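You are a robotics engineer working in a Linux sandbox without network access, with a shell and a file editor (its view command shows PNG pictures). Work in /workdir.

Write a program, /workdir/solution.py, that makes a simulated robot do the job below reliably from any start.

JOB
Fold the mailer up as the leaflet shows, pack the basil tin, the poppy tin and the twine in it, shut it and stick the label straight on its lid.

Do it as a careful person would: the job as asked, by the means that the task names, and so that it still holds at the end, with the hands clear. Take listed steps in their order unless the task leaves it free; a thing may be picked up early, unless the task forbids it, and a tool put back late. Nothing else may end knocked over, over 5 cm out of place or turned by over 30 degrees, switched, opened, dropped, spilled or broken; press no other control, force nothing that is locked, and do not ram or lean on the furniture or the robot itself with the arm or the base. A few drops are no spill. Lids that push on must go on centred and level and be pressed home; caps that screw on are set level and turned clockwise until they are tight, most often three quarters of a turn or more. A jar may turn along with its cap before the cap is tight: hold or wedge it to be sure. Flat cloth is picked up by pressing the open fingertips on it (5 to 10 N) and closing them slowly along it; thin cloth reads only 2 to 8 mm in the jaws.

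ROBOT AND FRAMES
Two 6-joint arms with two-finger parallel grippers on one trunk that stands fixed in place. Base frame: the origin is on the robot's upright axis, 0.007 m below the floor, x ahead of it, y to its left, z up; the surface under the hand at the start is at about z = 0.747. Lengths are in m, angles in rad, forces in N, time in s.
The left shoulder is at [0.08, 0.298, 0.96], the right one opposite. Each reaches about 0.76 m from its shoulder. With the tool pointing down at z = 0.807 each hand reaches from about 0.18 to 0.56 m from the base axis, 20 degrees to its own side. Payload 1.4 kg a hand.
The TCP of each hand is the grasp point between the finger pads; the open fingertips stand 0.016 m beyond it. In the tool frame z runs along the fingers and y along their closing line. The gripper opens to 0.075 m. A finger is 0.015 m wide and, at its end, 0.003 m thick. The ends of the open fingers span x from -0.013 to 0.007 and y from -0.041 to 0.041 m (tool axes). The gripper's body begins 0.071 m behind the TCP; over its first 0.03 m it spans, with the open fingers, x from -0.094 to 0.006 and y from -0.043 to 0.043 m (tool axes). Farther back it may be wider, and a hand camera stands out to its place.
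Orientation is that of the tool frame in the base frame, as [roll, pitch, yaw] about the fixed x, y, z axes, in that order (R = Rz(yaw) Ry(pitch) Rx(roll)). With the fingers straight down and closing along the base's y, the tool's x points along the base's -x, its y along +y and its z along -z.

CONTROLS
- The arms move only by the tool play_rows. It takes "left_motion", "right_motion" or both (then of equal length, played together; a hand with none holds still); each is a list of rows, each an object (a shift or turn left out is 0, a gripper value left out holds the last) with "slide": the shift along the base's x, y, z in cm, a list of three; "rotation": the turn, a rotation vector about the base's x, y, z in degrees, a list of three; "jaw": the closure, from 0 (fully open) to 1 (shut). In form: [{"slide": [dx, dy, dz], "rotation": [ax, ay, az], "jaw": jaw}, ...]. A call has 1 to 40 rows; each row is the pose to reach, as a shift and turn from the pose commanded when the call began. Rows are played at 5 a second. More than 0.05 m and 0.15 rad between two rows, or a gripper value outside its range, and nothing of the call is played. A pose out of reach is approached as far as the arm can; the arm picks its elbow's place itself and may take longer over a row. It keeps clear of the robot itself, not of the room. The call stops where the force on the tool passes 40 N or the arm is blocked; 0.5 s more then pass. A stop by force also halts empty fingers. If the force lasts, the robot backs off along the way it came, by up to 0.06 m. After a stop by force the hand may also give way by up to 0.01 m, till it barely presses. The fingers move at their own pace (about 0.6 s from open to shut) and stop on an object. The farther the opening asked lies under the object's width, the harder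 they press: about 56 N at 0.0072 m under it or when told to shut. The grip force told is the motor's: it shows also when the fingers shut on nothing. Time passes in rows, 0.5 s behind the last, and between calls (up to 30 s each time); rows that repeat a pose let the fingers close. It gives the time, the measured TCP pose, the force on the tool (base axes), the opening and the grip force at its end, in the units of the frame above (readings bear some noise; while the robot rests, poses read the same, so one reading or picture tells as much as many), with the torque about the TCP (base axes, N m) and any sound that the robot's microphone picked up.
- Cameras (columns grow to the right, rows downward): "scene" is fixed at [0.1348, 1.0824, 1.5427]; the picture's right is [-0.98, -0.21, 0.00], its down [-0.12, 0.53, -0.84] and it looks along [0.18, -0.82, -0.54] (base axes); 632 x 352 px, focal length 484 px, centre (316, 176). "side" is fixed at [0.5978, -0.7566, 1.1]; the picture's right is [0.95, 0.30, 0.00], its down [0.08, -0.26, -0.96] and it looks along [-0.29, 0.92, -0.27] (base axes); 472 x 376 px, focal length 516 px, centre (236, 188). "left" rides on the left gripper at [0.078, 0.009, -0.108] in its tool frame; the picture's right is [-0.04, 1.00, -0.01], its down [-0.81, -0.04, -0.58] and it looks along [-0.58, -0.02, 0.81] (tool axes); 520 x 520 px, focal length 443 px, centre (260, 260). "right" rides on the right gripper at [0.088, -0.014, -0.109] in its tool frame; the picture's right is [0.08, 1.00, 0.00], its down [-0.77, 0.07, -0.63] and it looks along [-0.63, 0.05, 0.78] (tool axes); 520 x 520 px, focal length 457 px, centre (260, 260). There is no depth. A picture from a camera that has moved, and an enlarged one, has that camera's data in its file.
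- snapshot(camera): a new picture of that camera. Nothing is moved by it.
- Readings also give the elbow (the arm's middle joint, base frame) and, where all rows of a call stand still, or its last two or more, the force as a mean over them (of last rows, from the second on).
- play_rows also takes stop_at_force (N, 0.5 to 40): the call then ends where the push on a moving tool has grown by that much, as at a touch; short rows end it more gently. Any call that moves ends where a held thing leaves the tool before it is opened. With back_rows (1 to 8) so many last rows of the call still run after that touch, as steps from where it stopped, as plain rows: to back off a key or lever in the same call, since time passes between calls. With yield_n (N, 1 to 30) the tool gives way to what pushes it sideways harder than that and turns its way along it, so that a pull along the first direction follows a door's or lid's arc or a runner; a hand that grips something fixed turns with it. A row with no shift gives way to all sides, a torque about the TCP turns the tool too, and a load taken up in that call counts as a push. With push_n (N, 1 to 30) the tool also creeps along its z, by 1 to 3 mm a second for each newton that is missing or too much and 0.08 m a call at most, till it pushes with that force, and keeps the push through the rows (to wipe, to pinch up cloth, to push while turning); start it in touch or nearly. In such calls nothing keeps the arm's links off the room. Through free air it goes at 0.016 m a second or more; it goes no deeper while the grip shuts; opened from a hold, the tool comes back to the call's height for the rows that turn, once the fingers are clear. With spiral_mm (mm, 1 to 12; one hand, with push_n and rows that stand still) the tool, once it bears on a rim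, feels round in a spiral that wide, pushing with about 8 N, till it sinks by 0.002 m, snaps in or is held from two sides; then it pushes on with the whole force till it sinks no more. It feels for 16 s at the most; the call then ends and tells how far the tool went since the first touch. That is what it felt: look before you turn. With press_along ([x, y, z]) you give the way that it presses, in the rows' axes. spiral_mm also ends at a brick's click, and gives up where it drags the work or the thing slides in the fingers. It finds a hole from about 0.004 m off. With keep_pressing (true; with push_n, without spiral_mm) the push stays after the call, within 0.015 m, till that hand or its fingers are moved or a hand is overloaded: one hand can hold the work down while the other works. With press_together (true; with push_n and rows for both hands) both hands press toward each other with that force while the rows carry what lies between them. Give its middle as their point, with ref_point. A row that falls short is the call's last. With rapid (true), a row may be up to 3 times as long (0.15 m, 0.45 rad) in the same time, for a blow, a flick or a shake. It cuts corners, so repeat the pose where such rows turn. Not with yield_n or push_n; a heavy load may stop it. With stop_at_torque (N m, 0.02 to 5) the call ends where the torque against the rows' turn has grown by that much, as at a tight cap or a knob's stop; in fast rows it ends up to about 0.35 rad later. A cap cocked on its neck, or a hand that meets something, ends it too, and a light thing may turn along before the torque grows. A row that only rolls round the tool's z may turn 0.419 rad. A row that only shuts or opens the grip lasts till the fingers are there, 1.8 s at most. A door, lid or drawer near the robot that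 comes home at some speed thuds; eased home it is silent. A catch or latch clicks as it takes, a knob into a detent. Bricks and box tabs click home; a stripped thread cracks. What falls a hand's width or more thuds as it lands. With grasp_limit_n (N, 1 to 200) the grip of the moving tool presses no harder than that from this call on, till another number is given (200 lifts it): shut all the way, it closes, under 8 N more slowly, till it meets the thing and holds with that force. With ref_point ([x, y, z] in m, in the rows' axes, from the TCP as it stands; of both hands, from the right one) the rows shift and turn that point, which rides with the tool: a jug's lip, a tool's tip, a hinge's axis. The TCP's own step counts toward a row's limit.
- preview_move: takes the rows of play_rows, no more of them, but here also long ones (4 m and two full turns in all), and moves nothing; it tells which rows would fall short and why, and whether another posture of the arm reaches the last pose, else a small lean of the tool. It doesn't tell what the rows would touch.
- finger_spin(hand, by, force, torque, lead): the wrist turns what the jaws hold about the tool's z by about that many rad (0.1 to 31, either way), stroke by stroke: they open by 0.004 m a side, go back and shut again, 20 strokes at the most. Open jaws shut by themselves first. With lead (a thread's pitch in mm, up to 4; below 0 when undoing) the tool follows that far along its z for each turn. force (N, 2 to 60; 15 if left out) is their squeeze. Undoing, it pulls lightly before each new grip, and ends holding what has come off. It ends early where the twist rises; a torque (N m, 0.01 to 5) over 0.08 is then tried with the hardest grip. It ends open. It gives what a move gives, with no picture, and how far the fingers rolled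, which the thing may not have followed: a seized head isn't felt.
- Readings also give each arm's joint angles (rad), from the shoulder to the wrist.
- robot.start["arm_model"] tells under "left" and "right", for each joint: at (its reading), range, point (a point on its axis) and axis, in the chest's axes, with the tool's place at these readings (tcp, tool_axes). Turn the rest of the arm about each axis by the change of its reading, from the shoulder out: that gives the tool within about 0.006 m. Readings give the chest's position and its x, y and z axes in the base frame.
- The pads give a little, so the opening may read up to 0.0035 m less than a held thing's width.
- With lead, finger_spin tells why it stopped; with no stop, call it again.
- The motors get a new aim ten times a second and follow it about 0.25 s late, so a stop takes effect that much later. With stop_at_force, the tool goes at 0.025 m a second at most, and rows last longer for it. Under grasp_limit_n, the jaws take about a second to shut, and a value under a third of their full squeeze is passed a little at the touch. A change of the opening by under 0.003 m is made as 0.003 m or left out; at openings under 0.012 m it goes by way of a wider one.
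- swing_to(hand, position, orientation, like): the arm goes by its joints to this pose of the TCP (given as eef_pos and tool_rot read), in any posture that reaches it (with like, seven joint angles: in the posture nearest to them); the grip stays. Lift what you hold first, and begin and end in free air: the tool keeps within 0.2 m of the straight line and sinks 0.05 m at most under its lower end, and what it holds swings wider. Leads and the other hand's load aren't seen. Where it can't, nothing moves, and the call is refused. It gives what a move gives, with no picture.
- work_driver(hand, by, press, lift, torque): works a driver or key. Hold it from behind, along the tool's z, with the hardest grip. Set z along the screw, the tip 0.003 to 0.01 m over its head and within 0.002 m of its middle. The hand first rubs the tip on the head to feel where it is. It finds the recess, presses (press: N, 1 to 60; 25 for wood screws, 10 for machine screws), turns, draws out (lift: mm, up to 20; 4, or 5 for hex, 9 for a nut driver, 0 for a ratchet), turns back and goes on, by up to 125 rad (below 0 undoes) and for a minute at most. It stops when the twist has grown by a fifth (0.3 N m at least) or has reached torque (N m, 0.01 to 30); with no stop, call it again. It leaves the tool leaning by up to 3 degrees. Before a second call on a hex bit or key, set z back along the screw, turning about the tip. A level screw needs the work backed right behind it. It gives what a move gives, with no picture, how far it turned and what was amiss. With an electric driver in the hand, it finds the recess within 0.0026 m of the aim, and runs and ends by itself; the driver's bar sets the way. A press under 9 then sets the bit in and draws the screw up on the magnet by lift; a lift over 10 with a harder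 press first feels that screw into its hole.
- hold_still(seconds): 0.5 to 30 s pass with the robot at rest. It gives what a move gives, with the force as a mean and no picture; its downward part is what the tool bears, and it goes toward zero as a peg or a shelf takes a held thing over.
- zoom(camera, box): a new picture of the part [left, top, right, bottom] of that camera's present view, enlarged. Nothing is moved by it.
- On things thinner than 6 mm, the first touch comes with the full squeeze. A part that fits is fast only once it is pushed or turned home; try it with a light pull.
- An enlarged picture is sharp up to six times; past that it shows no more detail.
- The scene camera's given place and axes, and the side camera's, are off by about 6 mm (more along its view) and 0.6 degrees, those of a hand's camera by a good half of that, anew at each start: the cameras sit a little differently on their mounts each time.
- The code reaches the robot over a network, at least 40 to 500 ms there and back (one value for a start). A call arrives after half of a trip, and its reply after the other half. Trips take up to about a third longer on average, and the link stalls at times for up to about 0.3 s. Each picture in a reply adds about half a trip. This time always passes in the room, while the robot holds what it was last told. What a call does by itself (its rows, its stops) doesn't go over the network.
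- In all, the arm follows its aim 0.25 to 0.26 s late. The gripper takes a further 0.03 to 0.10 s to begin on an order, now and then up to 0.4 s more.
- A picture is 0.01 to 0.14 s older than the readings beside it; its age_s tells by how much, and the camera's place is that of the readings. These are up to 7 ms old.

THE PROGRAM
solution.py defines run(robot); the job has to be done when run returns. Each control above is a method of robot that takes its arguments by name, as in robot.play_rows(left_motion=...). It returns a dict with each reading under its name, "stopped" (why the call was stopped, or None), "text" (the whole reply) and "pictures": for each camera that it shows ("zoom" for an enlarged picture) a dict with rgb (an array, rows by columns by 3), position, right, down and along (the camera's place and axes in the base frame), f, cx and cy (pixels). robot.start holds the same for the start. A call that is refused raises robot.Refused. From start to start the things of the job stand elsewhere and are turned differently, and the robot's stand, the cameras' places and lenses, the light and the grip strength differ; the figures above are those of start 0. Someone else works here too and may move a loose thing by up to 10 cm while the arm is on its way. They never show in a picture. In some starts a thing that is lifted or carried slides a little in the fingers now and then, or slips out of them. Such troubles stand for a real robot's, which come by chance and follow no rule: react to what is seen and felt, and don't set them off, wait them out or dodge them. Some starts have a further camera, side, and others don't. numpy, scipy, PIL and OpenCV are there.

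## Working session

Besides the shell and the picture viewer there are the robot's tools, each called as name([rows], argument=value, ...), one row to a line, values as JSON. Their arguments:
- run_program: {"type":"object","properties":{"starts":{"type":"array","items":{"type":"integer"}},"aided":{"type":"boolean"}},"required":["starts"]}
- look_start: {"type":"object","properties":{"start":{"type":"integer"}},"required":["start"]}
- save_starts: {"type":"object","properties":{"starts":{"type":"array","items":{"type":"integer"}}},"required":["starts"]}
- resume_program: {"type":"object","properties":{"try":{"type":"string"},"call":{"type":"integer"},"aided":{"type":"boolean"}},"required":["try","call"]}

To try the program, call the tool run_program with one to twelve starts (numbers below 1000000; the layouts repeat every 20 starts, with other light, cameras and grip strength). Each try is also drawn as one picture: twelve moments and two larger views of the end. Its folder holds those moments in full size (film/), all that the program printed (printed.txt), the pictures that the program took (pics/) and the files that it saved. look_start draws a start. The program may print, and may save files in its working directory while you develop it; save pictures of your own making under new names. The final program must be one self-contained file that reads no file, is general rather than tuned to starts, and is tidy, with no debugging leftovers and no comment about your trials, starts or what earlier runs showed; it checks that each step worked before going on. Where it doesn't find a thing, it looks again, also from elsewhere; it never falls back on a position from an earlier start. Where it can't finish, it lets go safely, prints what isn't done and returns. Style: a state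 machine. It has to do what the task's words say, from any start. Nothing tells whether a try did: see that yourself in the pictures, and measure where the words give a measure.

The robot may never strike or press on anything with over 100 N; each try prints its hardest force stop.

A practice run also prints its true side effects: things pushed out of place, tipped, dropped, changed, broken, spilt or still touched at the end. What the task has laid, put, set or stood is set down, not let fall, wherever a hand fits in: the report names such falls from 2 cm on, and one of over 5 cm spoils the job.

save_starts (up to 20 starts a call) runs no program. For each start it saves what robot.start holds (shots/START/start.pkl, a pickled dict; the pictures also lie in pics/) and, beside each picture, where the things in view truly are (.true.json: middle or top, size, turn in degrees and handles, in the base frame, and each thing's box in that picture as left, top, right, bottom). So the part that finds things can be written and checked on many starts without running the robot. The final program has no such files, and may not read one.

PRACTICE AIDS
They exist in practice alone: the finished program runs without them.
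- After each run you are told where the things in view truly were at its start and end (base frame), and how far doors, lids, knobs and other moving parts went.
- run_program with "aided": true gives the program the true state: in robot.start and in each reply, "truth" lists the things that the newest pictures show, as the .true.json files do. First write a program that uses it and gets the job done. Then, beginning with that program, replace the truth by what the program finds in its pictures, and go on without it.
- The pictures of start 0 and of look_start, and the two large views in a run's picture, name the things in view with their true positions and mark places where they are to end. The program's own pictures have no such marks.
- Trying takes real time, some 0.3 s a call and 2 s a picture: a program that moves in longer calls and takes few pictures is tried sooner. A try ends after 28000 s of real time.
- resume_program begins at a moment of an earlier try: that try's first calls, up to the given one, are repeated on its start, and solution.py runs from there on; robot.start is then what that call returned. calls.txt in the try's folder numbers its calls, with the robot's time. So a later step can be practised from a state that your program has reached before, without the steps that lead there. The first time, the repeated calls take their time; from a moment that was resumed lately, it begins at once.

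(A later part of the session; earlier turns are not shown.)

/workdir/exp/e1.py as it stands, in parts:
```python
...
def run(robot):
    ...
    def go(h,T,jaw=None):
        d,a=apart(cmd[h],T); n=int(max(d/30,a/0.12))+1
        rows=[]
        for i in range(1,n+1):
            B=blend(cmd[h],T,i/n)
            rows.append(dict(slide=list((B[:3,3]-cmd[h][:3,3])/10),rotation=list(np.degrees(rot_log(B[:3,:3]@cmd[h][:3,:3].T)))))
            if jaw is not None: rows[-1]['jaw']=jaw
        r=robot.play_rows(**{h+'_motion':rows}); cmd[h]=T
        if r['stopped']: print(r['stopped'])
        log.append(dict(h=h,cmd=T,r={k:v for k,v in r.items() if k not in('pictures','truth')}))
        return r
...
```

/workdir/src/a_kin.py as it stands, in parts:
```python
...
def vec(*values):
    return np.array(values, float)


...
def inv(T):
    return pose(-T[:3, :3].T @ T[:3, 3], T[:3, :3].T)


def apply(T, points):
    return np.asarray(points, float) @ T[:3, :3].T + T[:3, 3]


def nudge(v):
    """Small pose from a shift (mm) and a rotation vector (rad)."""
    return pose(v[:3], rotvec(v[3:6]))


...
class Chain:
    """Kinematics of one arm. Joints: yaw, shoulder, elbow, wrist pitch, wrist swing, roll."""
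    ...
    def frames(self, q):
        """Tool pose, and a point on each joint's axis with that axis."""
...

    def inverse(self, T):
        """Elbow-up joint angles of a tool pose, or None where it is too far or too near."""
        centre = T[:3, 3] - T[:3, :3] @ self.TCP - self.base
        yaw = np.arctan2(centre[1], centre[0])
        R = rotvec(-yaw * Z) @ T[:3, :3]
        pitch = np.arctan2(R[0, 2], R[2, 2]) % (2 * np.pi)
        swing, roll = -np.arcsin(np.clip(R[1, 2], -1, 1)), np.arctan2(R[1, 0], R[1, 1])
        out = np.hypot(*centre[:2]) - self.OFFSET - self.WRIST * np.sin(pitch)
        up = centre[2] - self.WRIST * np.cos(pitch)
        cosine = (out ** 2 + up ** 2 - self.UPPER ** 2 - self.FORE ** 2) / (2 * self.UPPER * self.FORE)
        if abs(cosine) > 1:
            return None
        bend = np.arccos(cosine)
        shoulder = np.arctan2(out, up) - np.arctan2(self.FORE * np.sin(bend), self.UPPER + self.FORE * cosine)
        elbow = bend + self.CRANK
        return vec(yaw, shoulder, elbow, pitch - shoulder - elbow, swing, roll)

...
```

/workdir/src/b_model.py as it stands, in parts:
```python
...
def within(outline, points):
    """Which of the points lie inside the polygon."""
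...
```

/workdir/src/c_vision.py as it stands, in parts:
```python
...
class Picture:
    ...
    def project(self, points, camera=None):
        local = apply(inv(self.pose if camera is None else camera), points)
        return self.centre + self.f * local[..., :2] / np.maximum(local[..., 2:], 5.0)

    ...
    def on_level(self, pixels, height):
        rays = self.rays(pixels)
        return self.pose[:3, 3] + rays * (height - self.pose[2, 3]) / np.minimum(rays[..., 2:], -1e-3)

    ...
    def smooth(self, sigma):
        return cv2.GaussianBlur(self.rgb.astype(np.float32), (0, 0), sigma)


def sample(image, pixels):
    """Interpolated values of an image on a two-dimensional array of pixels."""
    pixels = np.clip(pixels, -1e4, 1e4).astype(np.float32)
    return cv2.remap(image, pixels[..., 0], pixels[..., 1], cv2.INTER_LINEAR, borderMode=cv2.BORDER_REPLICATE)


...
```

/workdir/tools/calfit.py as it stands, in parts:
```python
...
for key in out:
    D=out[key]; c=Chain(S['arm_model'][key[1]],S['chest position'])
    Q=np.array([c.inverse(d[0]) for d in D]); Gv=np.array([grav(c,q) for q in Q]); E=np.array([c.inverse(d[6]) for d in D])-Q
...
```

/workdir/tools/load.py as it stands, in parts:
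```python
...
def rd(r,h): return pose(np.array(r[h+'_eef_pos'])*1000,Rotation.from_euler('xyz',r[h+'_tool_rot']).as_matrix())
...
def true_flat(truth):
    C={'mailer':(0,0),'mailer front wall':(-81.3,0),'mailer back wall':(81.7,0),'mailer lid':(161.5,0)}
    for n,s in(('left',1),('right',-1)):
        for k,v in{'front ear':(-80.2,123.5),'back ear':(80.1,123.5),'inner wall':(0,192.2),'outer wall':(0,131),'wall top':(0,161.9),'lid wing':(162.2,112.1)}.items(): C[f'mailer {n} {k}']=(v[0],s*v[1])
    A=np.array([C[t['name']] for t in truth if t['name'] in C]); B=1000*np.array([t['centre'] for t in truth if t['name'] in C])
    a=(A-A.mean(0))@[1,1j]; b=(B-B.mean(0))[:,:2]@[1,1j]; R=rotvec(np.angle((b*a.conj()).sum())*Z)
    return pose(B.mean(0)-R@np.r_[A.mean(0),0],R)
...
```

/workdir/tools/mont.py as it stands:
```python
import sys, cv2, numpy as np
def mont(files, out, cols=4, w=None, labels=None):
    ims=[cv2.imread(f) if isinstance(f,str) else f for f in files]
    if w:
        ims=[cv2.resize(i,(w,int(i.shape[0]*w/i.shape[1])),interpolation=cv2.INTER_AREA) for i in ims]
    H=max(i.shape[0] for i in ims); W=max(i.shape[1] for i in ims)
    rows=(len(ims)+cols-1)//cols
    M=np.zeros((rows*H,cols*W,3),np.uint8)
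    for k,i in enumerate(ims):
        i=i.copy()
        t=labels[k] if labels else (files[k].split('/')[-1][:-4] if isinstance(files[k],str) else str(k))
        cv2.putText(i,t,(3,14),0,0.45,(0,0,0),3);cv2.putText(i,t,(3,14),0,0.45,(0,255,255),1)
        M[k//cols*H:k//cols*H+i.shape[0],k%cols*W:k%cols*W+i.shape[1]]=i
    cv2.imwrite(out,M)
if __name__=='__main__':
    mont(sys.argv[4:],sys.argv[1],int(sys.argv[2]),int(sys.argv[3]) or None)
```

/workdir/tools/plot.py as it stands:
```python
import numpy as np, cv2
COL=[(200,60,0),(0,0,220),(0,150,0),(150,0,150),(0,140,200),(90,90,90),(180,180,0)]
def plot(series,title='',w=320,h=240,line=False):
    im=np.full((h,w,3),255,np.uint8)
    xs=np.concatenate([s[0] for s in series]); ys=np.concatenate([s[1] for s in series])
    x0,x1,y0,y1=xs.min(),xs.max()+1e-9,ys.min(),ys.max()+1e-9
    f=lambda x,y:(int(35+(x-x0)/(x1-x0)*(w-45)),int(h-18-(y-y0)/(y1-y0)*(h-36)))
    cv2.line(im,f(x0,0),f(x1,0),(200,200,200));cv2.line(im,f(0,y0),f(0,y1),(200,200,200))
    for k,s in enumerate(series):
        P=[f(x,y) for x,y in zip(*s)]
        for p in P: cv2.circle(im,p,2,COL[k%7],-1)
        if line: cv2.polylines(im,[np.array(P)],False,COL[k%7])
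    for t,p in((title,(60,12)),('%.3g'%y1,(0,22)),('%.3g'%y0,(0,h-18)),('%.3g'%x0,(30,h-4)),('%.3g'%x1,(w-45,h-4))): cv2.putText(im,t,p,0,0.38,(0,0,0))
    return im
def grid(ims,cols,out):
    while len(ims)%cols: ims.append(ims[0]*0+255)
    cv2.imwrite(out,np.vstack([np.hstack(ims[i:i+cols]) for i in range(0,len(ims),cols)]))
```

```bash
cd /workdir && cat > tools/lens.py <<'EOF'
exec(open('tools/load.py').read())
out=pickle.load(open('v/cal.pkl','rb'))
for key,D in out.items():
    k=np.zeros(5); V=[np.zeros(6) for d in D]
    def res(d,v,k):
        p=d[1]; P,uv,n=d[4]; L=apply(inv(d[2]@nudge(v)),P); a=L[:,:2]/L[:,2:]
        a=a*(1+k[0]+k[1]*(a**2).sum(1,keepdims=True))+k[2:4]
        return np.sum((p.centre+p.f*a-uv)*n,1)+k[4]*100
    for it in range(6):
        H=np.zeros((5,5)); g=np.zeros(5); keep=[]; allr=[]
        for d,v in zip(D,V):
            r=res(d,v,k); w=np.sqrt(1/(1+(r/0.5)**2)); allr.append(r)
            A=np.array([(res(d,v+e*1e-5,k)-r)/1e-5 for e in np.eye(6)]).T*w[:,None]; B=np.array([(res(d,v,k+e*1e-5)-r)/1e-5 for e in np.eye(5)]).T*w[:,None]
            Ai=np.linalg.pinv(A); Bp=B-A@(Ai@B); H+=Bp.T@Bp; g+=Bp.T@(r*w); keep.append((Ai,B,r*w))
        dk=-np.linalg.solve(H,g); k+=dk
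        for v,(Ai,B,r) in zip(V,keep): v-=Ai@(r+B@dk)
        if it in(0,5): print(key,'mad %.3f'%np.median(abs(np.concatenate(allr))),'f%% k1%% cx%% cy%% bias px',k*100)
EOF
python3 tools/lens.py
```

```text
(1, 'left') mad 0.240 f%% k1%% cx%% cy%% bias px [ 0.06 -0.45  0.23  0.19 -0.2 ]
(1, 'left') mad 0.213 f%% k1%% cx%% cy%% bias px [ 0.1  -0.74  0.45  0.41 -0.35]
(10, 'left') mad 0.233 f%% k1%% cx%% cy%% bias px [ 0.28  0.13  0.15  0.11 -0.07]
(10, 'left') mad 0.215 f%% k1%% cx%% cy%% bias px [ 0.53  0.17  0.24  0.24 -0.15]
(10, 'right') mad 0.227 f%% k1%% cx%% cy%% bias px [-0.56 -0.17 -0.12 -0.4  -0.31]
(10, 'right') mad 0.194 f%% k1%% cx%% cy%% bias px [-0.98 -0.15 -0.27 -0.67 -0.46]
(14, 'left') mad 0.234 f%% k1%% cx%% cy%% bias px [-0.2   0.31 -0.1  -0.42 -0.03]
(14, 'left') mad 0.219 f%% k1%% cx%% cy%% bias px [-0.36  0.55 -0.2  -0.85 -0.07]
(14, 'right') mad 0.241 f%% k1%% cx%% cy%% bias px [-0.59 -0.12 -0.43 -0.49 -0.25]
(14, 'right') mad 0.196 f%% k1%% cx%% cy%% bias px [-0.96 -0.36 -0.75 -0.82 -0.39]
```

```bash
cd /workdir && python3 - <<'EOF'
exec(open('tools/load.py').read())
out=pickle.load(open('v/cal.pkl','rb'))
ims=[]
for key,mt in (((1,'left'),[2.41,4.44,2.28,-.0034,-.0038,-.002]),((14,'left'),[-1.65,-1.7,5.44,-.0025,0,0])):
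  for g in (0.075,0.0):
    D=[d for d in out[key] if abs(d[5]-g)<0.003]; print([d[5] for d in D][:3])
    m=np.mean([d[1].rgb for d in D],0); p=D[0][1]; C=inv(D[0][0])@p.told@nudge(mt)
    im=cv2.resize((255*(m/255)**0.6).astype(np.uint8)[:,:,::-1],None,fx=2,fy=2,interpolation=cv2.INTER_CUBIC)
    for s in(1,-1):
        for P in [(6,1.9,16),(6.5,5.7,-11),(7,22,-55),(6,0,16),(-7,0,16),(-29,0,-6),(-55,0,-26),(-94,0,-41)]:
            u=(p.project([P[0],s*(P[1]+g*500),P[2]],C)+0.5)*2-0.5; cv2.circle(im,tuple(np.round(u).astype(int)),2,(0,0,255),-1)
    ims.append(im[400:,100:-100])
grid(ims,2,'v/a.png')
EOF
```

```text
[0.075, 0.075, 0.075]
[0.0, 0.0, 0.0]
[0.075, 0.075, 0.075]
[0.0, 0.0, 0.0]
```

View /workdir/v/a.png

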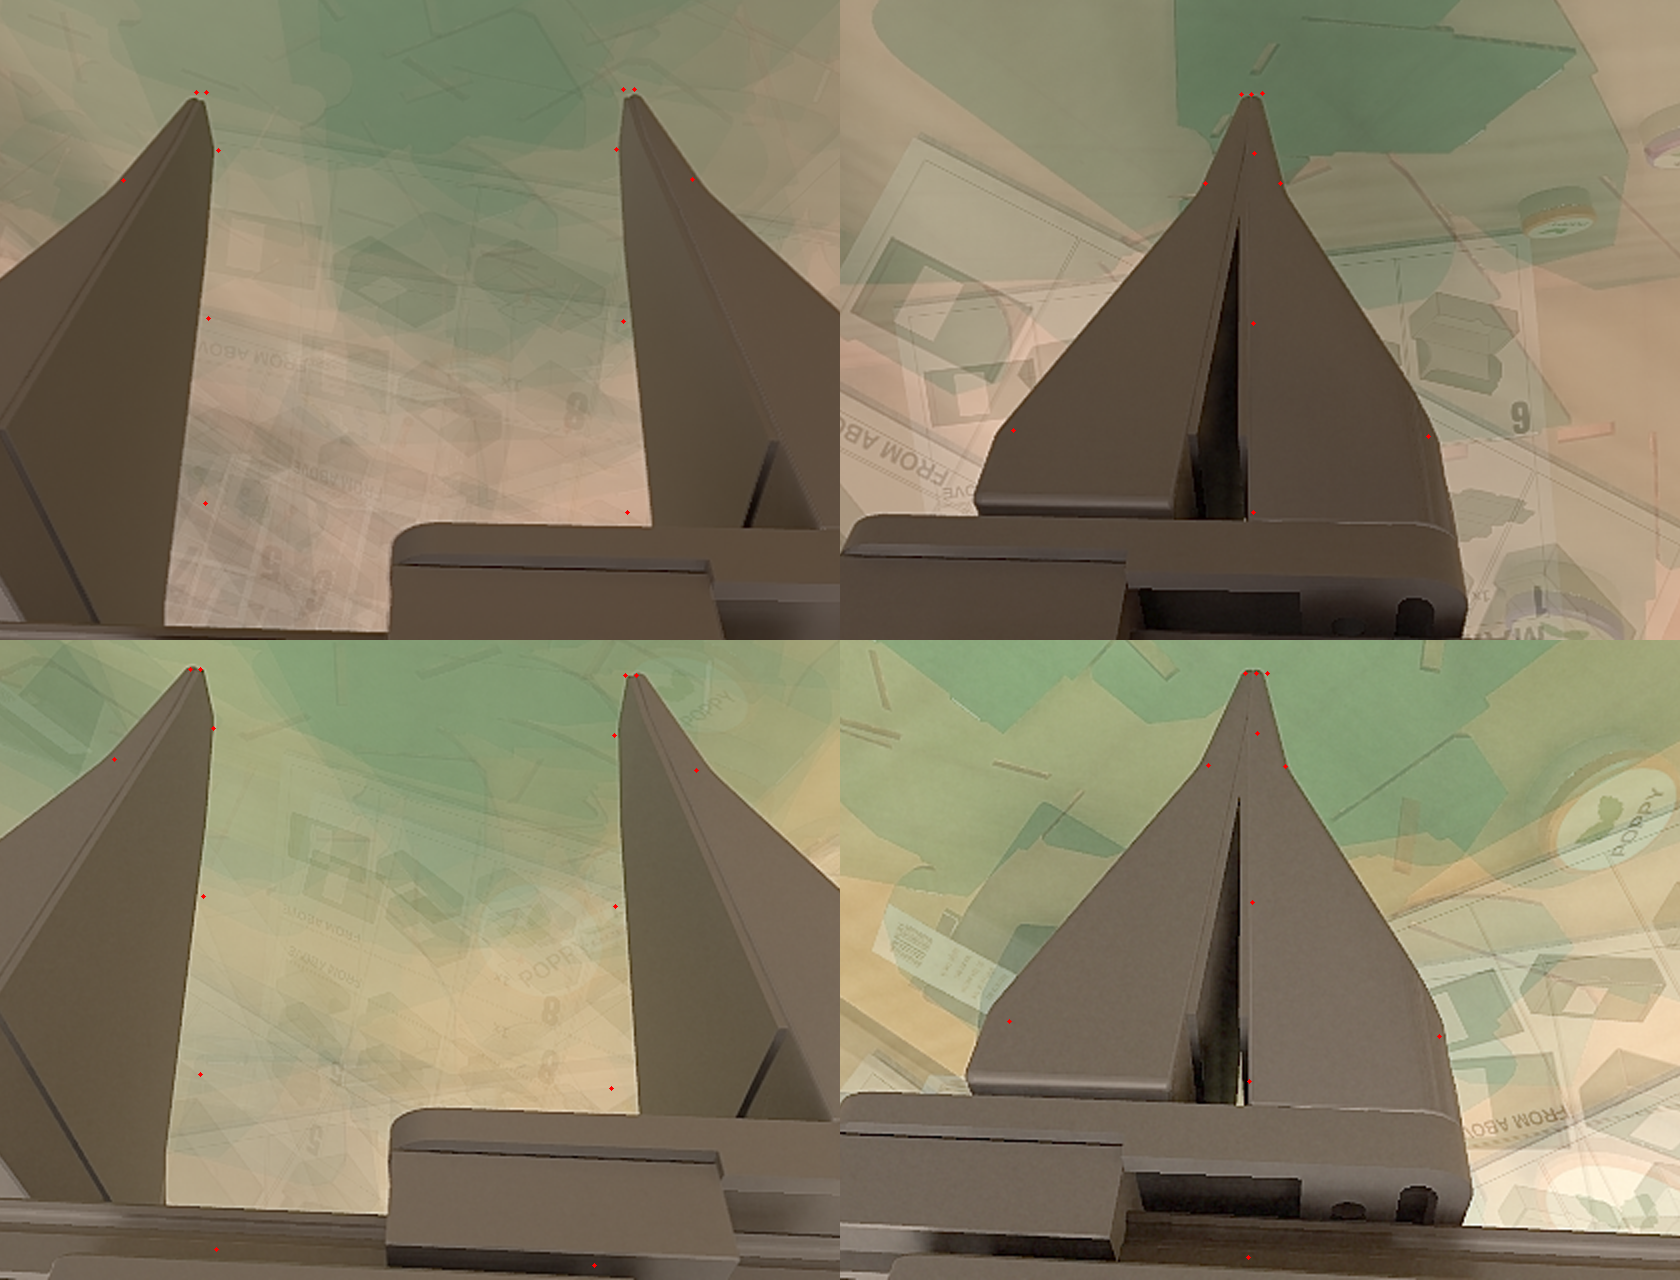

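```bash
cd /workdir && python3 - <<'EOF'
import re
s=open('src/a_kin.py').read()
s=s.replace('''    def inverse(self, T):''','''    def load(self, q):
        """Rough torque (N m) that the arm's own weight puts on each joint."""
        T, points, axes = self.frames(q)
        centres = np.vstack([points[0], (points[1:4] + points[2:5]) / 2, points[4], points[4] + 80 * T[:3, 2]])
        levers = np.einsum("jk,jkc->jc", np.triu(np.tile(self.MASSES, (6, 1))), centres - points[:, None])
        return np.sum(np.cross(levers, -0.00981 * Z) * axes, 1)

    def inverse(self, T):''').replace('''    USED =''','''    MASSES = vec(0, 1.47, 0.98, 0.47, 0.4, 0.7)
    USED =''')
open('src/a_kin.py','w').write(s)
exec(open('tools/load.py').read())
for j in range(6):
  for st in (1,10,14):
    S,log=pickle.load(open(f'runs/006_start{st}/log.pkl','rb')); o=''
    for h in('left','right'):
        c=Chain(S['arm_model'][h],S['chest position'])
        L=[l for l in log if l['h']==h]
        qc=np.array([c.inverse(l['cmd']) for l in L]); q=np.array([c.inverse(rd(l['r'],h)) for l in L])
        g=np.array([c.load(a) for a in q])[1:,j]
        e=(qc-q)[1:,j]*1000; dq=np.diff(q,axis=0)[:,j]; m=(abs(dq)>0.004)&(np.sign(e)==np.sign(dq)); s=np.sign(dq)
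        A=np.c_[s,s*(abs(g)-[0,9,4.8,0,0,0][j]),g*0+1,s*(abs(dq)>0.07)][m]; k=np.linalg.solve(A.T@A+np.eye(4)*0.01,A.T@e[m])
        o+=f'{k} sd {np.std(A@k-e[m]):.1f} stuck max {np.percentile(abs(e[abs(dq)<0.002]-k[2]),95):.0f} | '
    print(j,st,o)
for i in range(20):
    S=pickle.load(open(f'shots/{i}/start.pkl','rb')); M=true_flat(json.load(open(f'shots/{i}/pics/000_scene.true.json'))['things']); o=''
    for cam in('scene','right'):
        p=Picture(S['pictures'][cam]); im=p.smooth(1.5); g=np.log((im[...,1]+8)/(im[...,0]+8))
        uv=np.stack(np.meshgrid(*map(np.arange,p.size)),-1); P=apply(inv(M),p.on_level(uv,M[2,3]))
        m=np.any([within(q[3],P) for q in PANELS.values()],0); near=(abs(P[...,1])<260)&(P[...,0]>-120)&(P[...,0]<260)&~m
        top=(uv[...,1]<220)|(cam=='scene')
        f=lambda k:'%.2f (%3d)'%(np.median(g[k]),np.median(im[k][:,0])) if k.any() else '-'
        o+=f'{cam} card {f(m&top)} table {f(near&top)} '
    print(i,o,'body',f(uv[...,1]>505))
EOF
```

```text
0 1 [ 6.48  0.    1.22 -0.93] sd 1.9 stuck max 8 | [ 6.48  0.   -0.94 -0.05] sd 2.8 stuck max 9 | 
0 10 [ 7.85  0.   -0.1  -1.05] sd 2.4 stuck max 13 | [4.34 0.   0.51 2.1 ] sd 3.8 stuck max 10 | 
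0 14 [ 7.18  0.   -0.36 -0.56] sd 3.1 stuck max 9 | [6.18 0.   1.56 3.01] sd 4.7 stuck max 12 | 
1 1 [28.45  1.51 -4.24 -3.08] sd 3.7 stuck max 30 | [29.03  1.81 -5.89 -2.08] sd 5.3 stuck max 33 | 
1 10 [27.03  3.07 -5.97  2.43] sd 4.2 stuck max 39 | [ 34.82   4.45 -12.37  -3.58] sd 12.6 stuck max 58 | 
1 14 [24.38  1.95 -3.1   1.9 ] sd 4.7 stuck max 35 | [ 34.37   4.51 -13.39  -4.83] sd 15.1 stuck max 46 | 
2 1 [14.96  1.1  -1.35  1.44] sd 6.4 stuck max 20 | [10.42  2.15 -0.14  8.8 ] sd 4.4 stuck max 16 | 
2 10 [15.37  4.52 -3.35  4.47] sd 7.1 stuck max 21 | [ 25.89 -10.31   5.09   1.15] sd 17.4 stuck max 65 | 
2 14 [14.64 -1.47 -1.86  3.93] sd 5.5 stuck max 20 | [36.78 55.56 19.98 -7.96] sd 30.1 stuck max 69 | 
3 1 [17.46 10.95  0.64  9.58] sd 10.9 stuck max 23 | [15.31 10.83  0.54 21.93] sd 9.5 stuck max 27 | 
3 10 [18.02 14.97  4.42 11.91] sd 10.2 stuck max 16 | [18.05 16.04 -4.86 17.45] sd 16.7 stuck max 56 | 
3 14 [16.17 15.26  0.7  13.95] sd 13.4 stuck max 36 | [25.85 -4.95 -6.67 12.36] sd 13.5 stuck max 26 | 
4 1 [ 21.26 -16.72   0.03   7.53] sd 7.5 stuck max 19 | [12.03 11.42  0.05  9.81] sd 5.9 stuck max 17 | 
4 10 [ 21.84 -14.9   -0.9    4.53] sd 5.2 stuck max 18 | [ 17.16 -14.09   1.08   7.46] sd 8.2 stuck max 18 | 
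4 14 [21.62 -3.7   2.02 13.48] sd 7.2 stuck max 22 | [ 18.85 -18.49   3.7    8.83] sd 8.7 stuck max 32 | 
5 1 [17.47 -0.    1.03 19.01] sd 6.7 stuck max 15 | [11.59 -0.    0.39 16.97] sd 7.9 stuck max 13 | 
5 10 [16.82 -0.   -0.26 17.22] sd 7.1 stuck max 16 | [ 22.82   0.   -11.09  17.14] sd 13.2 stuck max 25 | 
5 14 [17.51  0.   -0.52 15.48] sd 7.2 stuck max 22 | [ 22.27   0.   -10.68  15.84] sd 15.1 stuck max 31 | 
0 scene card 0.37 ( 64) table -0.18 (155) right card 0.37 ( 68) table -0.20 (147)  body -0.05 ( 34)
1 scene card 0.25 ( 66) table -0.23 (170) right card -0.01 ( 94) table -0.51 (244)  body -0.36 ( 84)
2 scene card 0.24 ( 64) table -0.30 (170) right card 0.31 ( 62) table -0.19 (164)  body -0.08 ( 49)
3 scene card 0.12 ( 91) table -0.41 (233) right card 0.27 ( 86) table -0.32 (233)  body -0.11 ( 70)
4 scene card 0.25 ( 69) table -0.19 (150) right card 0.26 ( 75) table -0.21 (174)  body -0.11 ( 60)
5 scene card 0.22 ( 90) table -0.20 (206) right card 0.32 ( 86) table -0.17 (206)  body -0.10 ( 59)
6 scene card 0.34 ( 59) table -0.06 (135) right card 0.23 ( 83) table -0.20 (175)  body -0.11 ( 63)
7 scene card 0.25 ( 83) table -0.18 (196) right card 0.33 ( 93) table -0.09 (211)  body -0.09 ( 78)
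8 scene card 0.34 ( 69) table -0.27 (139) right card 0.37 ( 54) table -0.27 (120)  body -0.12 ( 41)
9 scene card 0.26 ( 56) table -0.30 (131) right card 0.29 ( 67) table -0.22 (163)  body -0.08 ( 56)
10 scene card 0.34 ( 55) table -0.15 (134) right card 0.41 ( 62) table -0.09 (167)  body -0.05 ( 56)
11 scene card 0.28 ( 64) table -0.28 (132) right card 0.32 ( 76) table -0.28 (168)  body -0.11 ( 47)
12 scene card 0.43 ( 81) table -0.30 (183) right card 0.44 ( 81) table -0.35 (207)  body -0.06 ( 70)
13 scene card 0.34 ( 47) table -0.14 (128) right card 0.27 ( 52) table -0.22 (147)  body -0.14 ( 45)
14 scene card 0.29 ( 82) table -0.30 (175) right card 0.23 ( 89) table -0.38 (166)  body -0.22 ( 58)
15 scene card 0.28 ( 69) table -0.31 (129) right card 0.26 ( 82) table -0.38 (184)  body -0.13 ( 44)
16 scene card 0.30 ( 43) table -0.21 ( 79) right card 0.33 ( 85) table -0.19 (226)  body -0.10 ( 52)
17 scene card 0.33 ( 88) table -0.28 (154) right card 0.34 (110) table -0.31 (205)  body -0.07 ( 96)
18 scene card 0.28 ( 62) table -0.33 (126) right card 0.36 ( 99) table -0.19 (191)  body 0.01 ( 64)
19 scene card 0.31 ( 68) table -0.19 (177) right card 0.35 ( 81) table -0.17 (215)  body -0.05 ( 58)
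```

```bash
cd /workdir && python3 - <<'EOF'
exec(open('tools/load.py').read())
out=pickle.load(open('v/cal.pkl','rb'))
# finger outline, back-projected on the plane x=6.5 with the fitted mounts
zs=np.array([15,14,12,8,4,0,-4,-8,-10,-12,-14,-18,-26,-34,-42,-50,-54,-58.])
print(zs)
for key,mt in (((1,'left'),[2.41,4.44,2.28,-.0034,-.0038,-.002]),((14,'left'),[-1.65,-1.7,5.44,-.0025,0,0]),((10,'left'),[2.01,0.36,2.66,-.0059,-.0033,-.0064]),((10,'right'),[-2.28,-3.57,2.16,-.005,0,0]),((14,'right'),[.68,-2.22,-1.13,0,.0026,-.0027])):
    D=[d for d in out[key] if d[5]<0.003]
    m=np.mean([d[1].rgb for d in D],0)[...,1].astype(np.float32); p=D[0][1]; C=inv(D[0][0])@p.told@nudge(mt)
    ys=np.arange(-30,30,0.1); P=np.stack(np.broadcast_arrays(6.5,ys[None],zs[:,None]),-1)
    g=np.gradient(sample(cv2.GaussianBlur(m,(0,0),0.8),p.project(P,C)),axis=1); g=cv2.GaussianBlur(g,(15,1),3); w=np.interp(-zs,[-16,11,55],[1.5,6,23])[:,None]
    a=ys[(g*(abs(ys-w)<2.5)).argmax(1)]; b=ys[(g*(abs(ys+w)<2.5)).argmin(1)]
    zz=np.arange(10,22,0.1); mid=np.median(a+b)/2
    t=np.gradient(sample(cv2.GaussianBlur(m,(0,0),0.8),p.project(np.stack(np.broadcast_arrays(6.5,mid,zz[None]),-1),C))[0])
    print(((a-b)/2).round(1),'mid',mid.round(2),'apex',zz[np.convolve(t,np.hanning(11),'same').argmax()].round(1))
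EOF
```

```text
[ 15.  14.  12.   8.   4.   0.  -4.  -8. -10. -12. -14. -18. -26. -34. -42. -50. -54. -58.]
[ 1.2  1.4  2.1  2.8  3.5  4.2  4.9  5.6  6.   6.4  6.9  8.6 11.9 15.2 18.6 21.9 23.3 23.6] mid 0.0 apex 14.5
[ 1.9  2.1  2.5  3.2  3.9  4.6  5.3  6.1  6.4  7.   7.8  9.5 12.8 16.2 19.6 22.8 23.8 23.8] mid -0.55 apex 16.3
[ 1.9  2.1  2.5  3.2  3.9  4.6  5.3  6.   6.4  7.   7.8  9.5 12.8 16.2 19.5 22.7 23.8 23.8] mid 0.1 apex 17.1
[ 1.7  1.9  2.3  3.   3.7  4.4  5.1  5.8  6.2  6.7  7.5  9.2 12.5 15.9 19.2 22.5 23.7 23.7] mid 0.0 apex 15.8
[ 1.7  2.   2.4  3.1  3.8  4.5  5.2  6.   6.3  6.9  7.6  9.3 12.6 16.1 19.4 22.7 24.2 24.3] mid -0.67 apex 15.8
```

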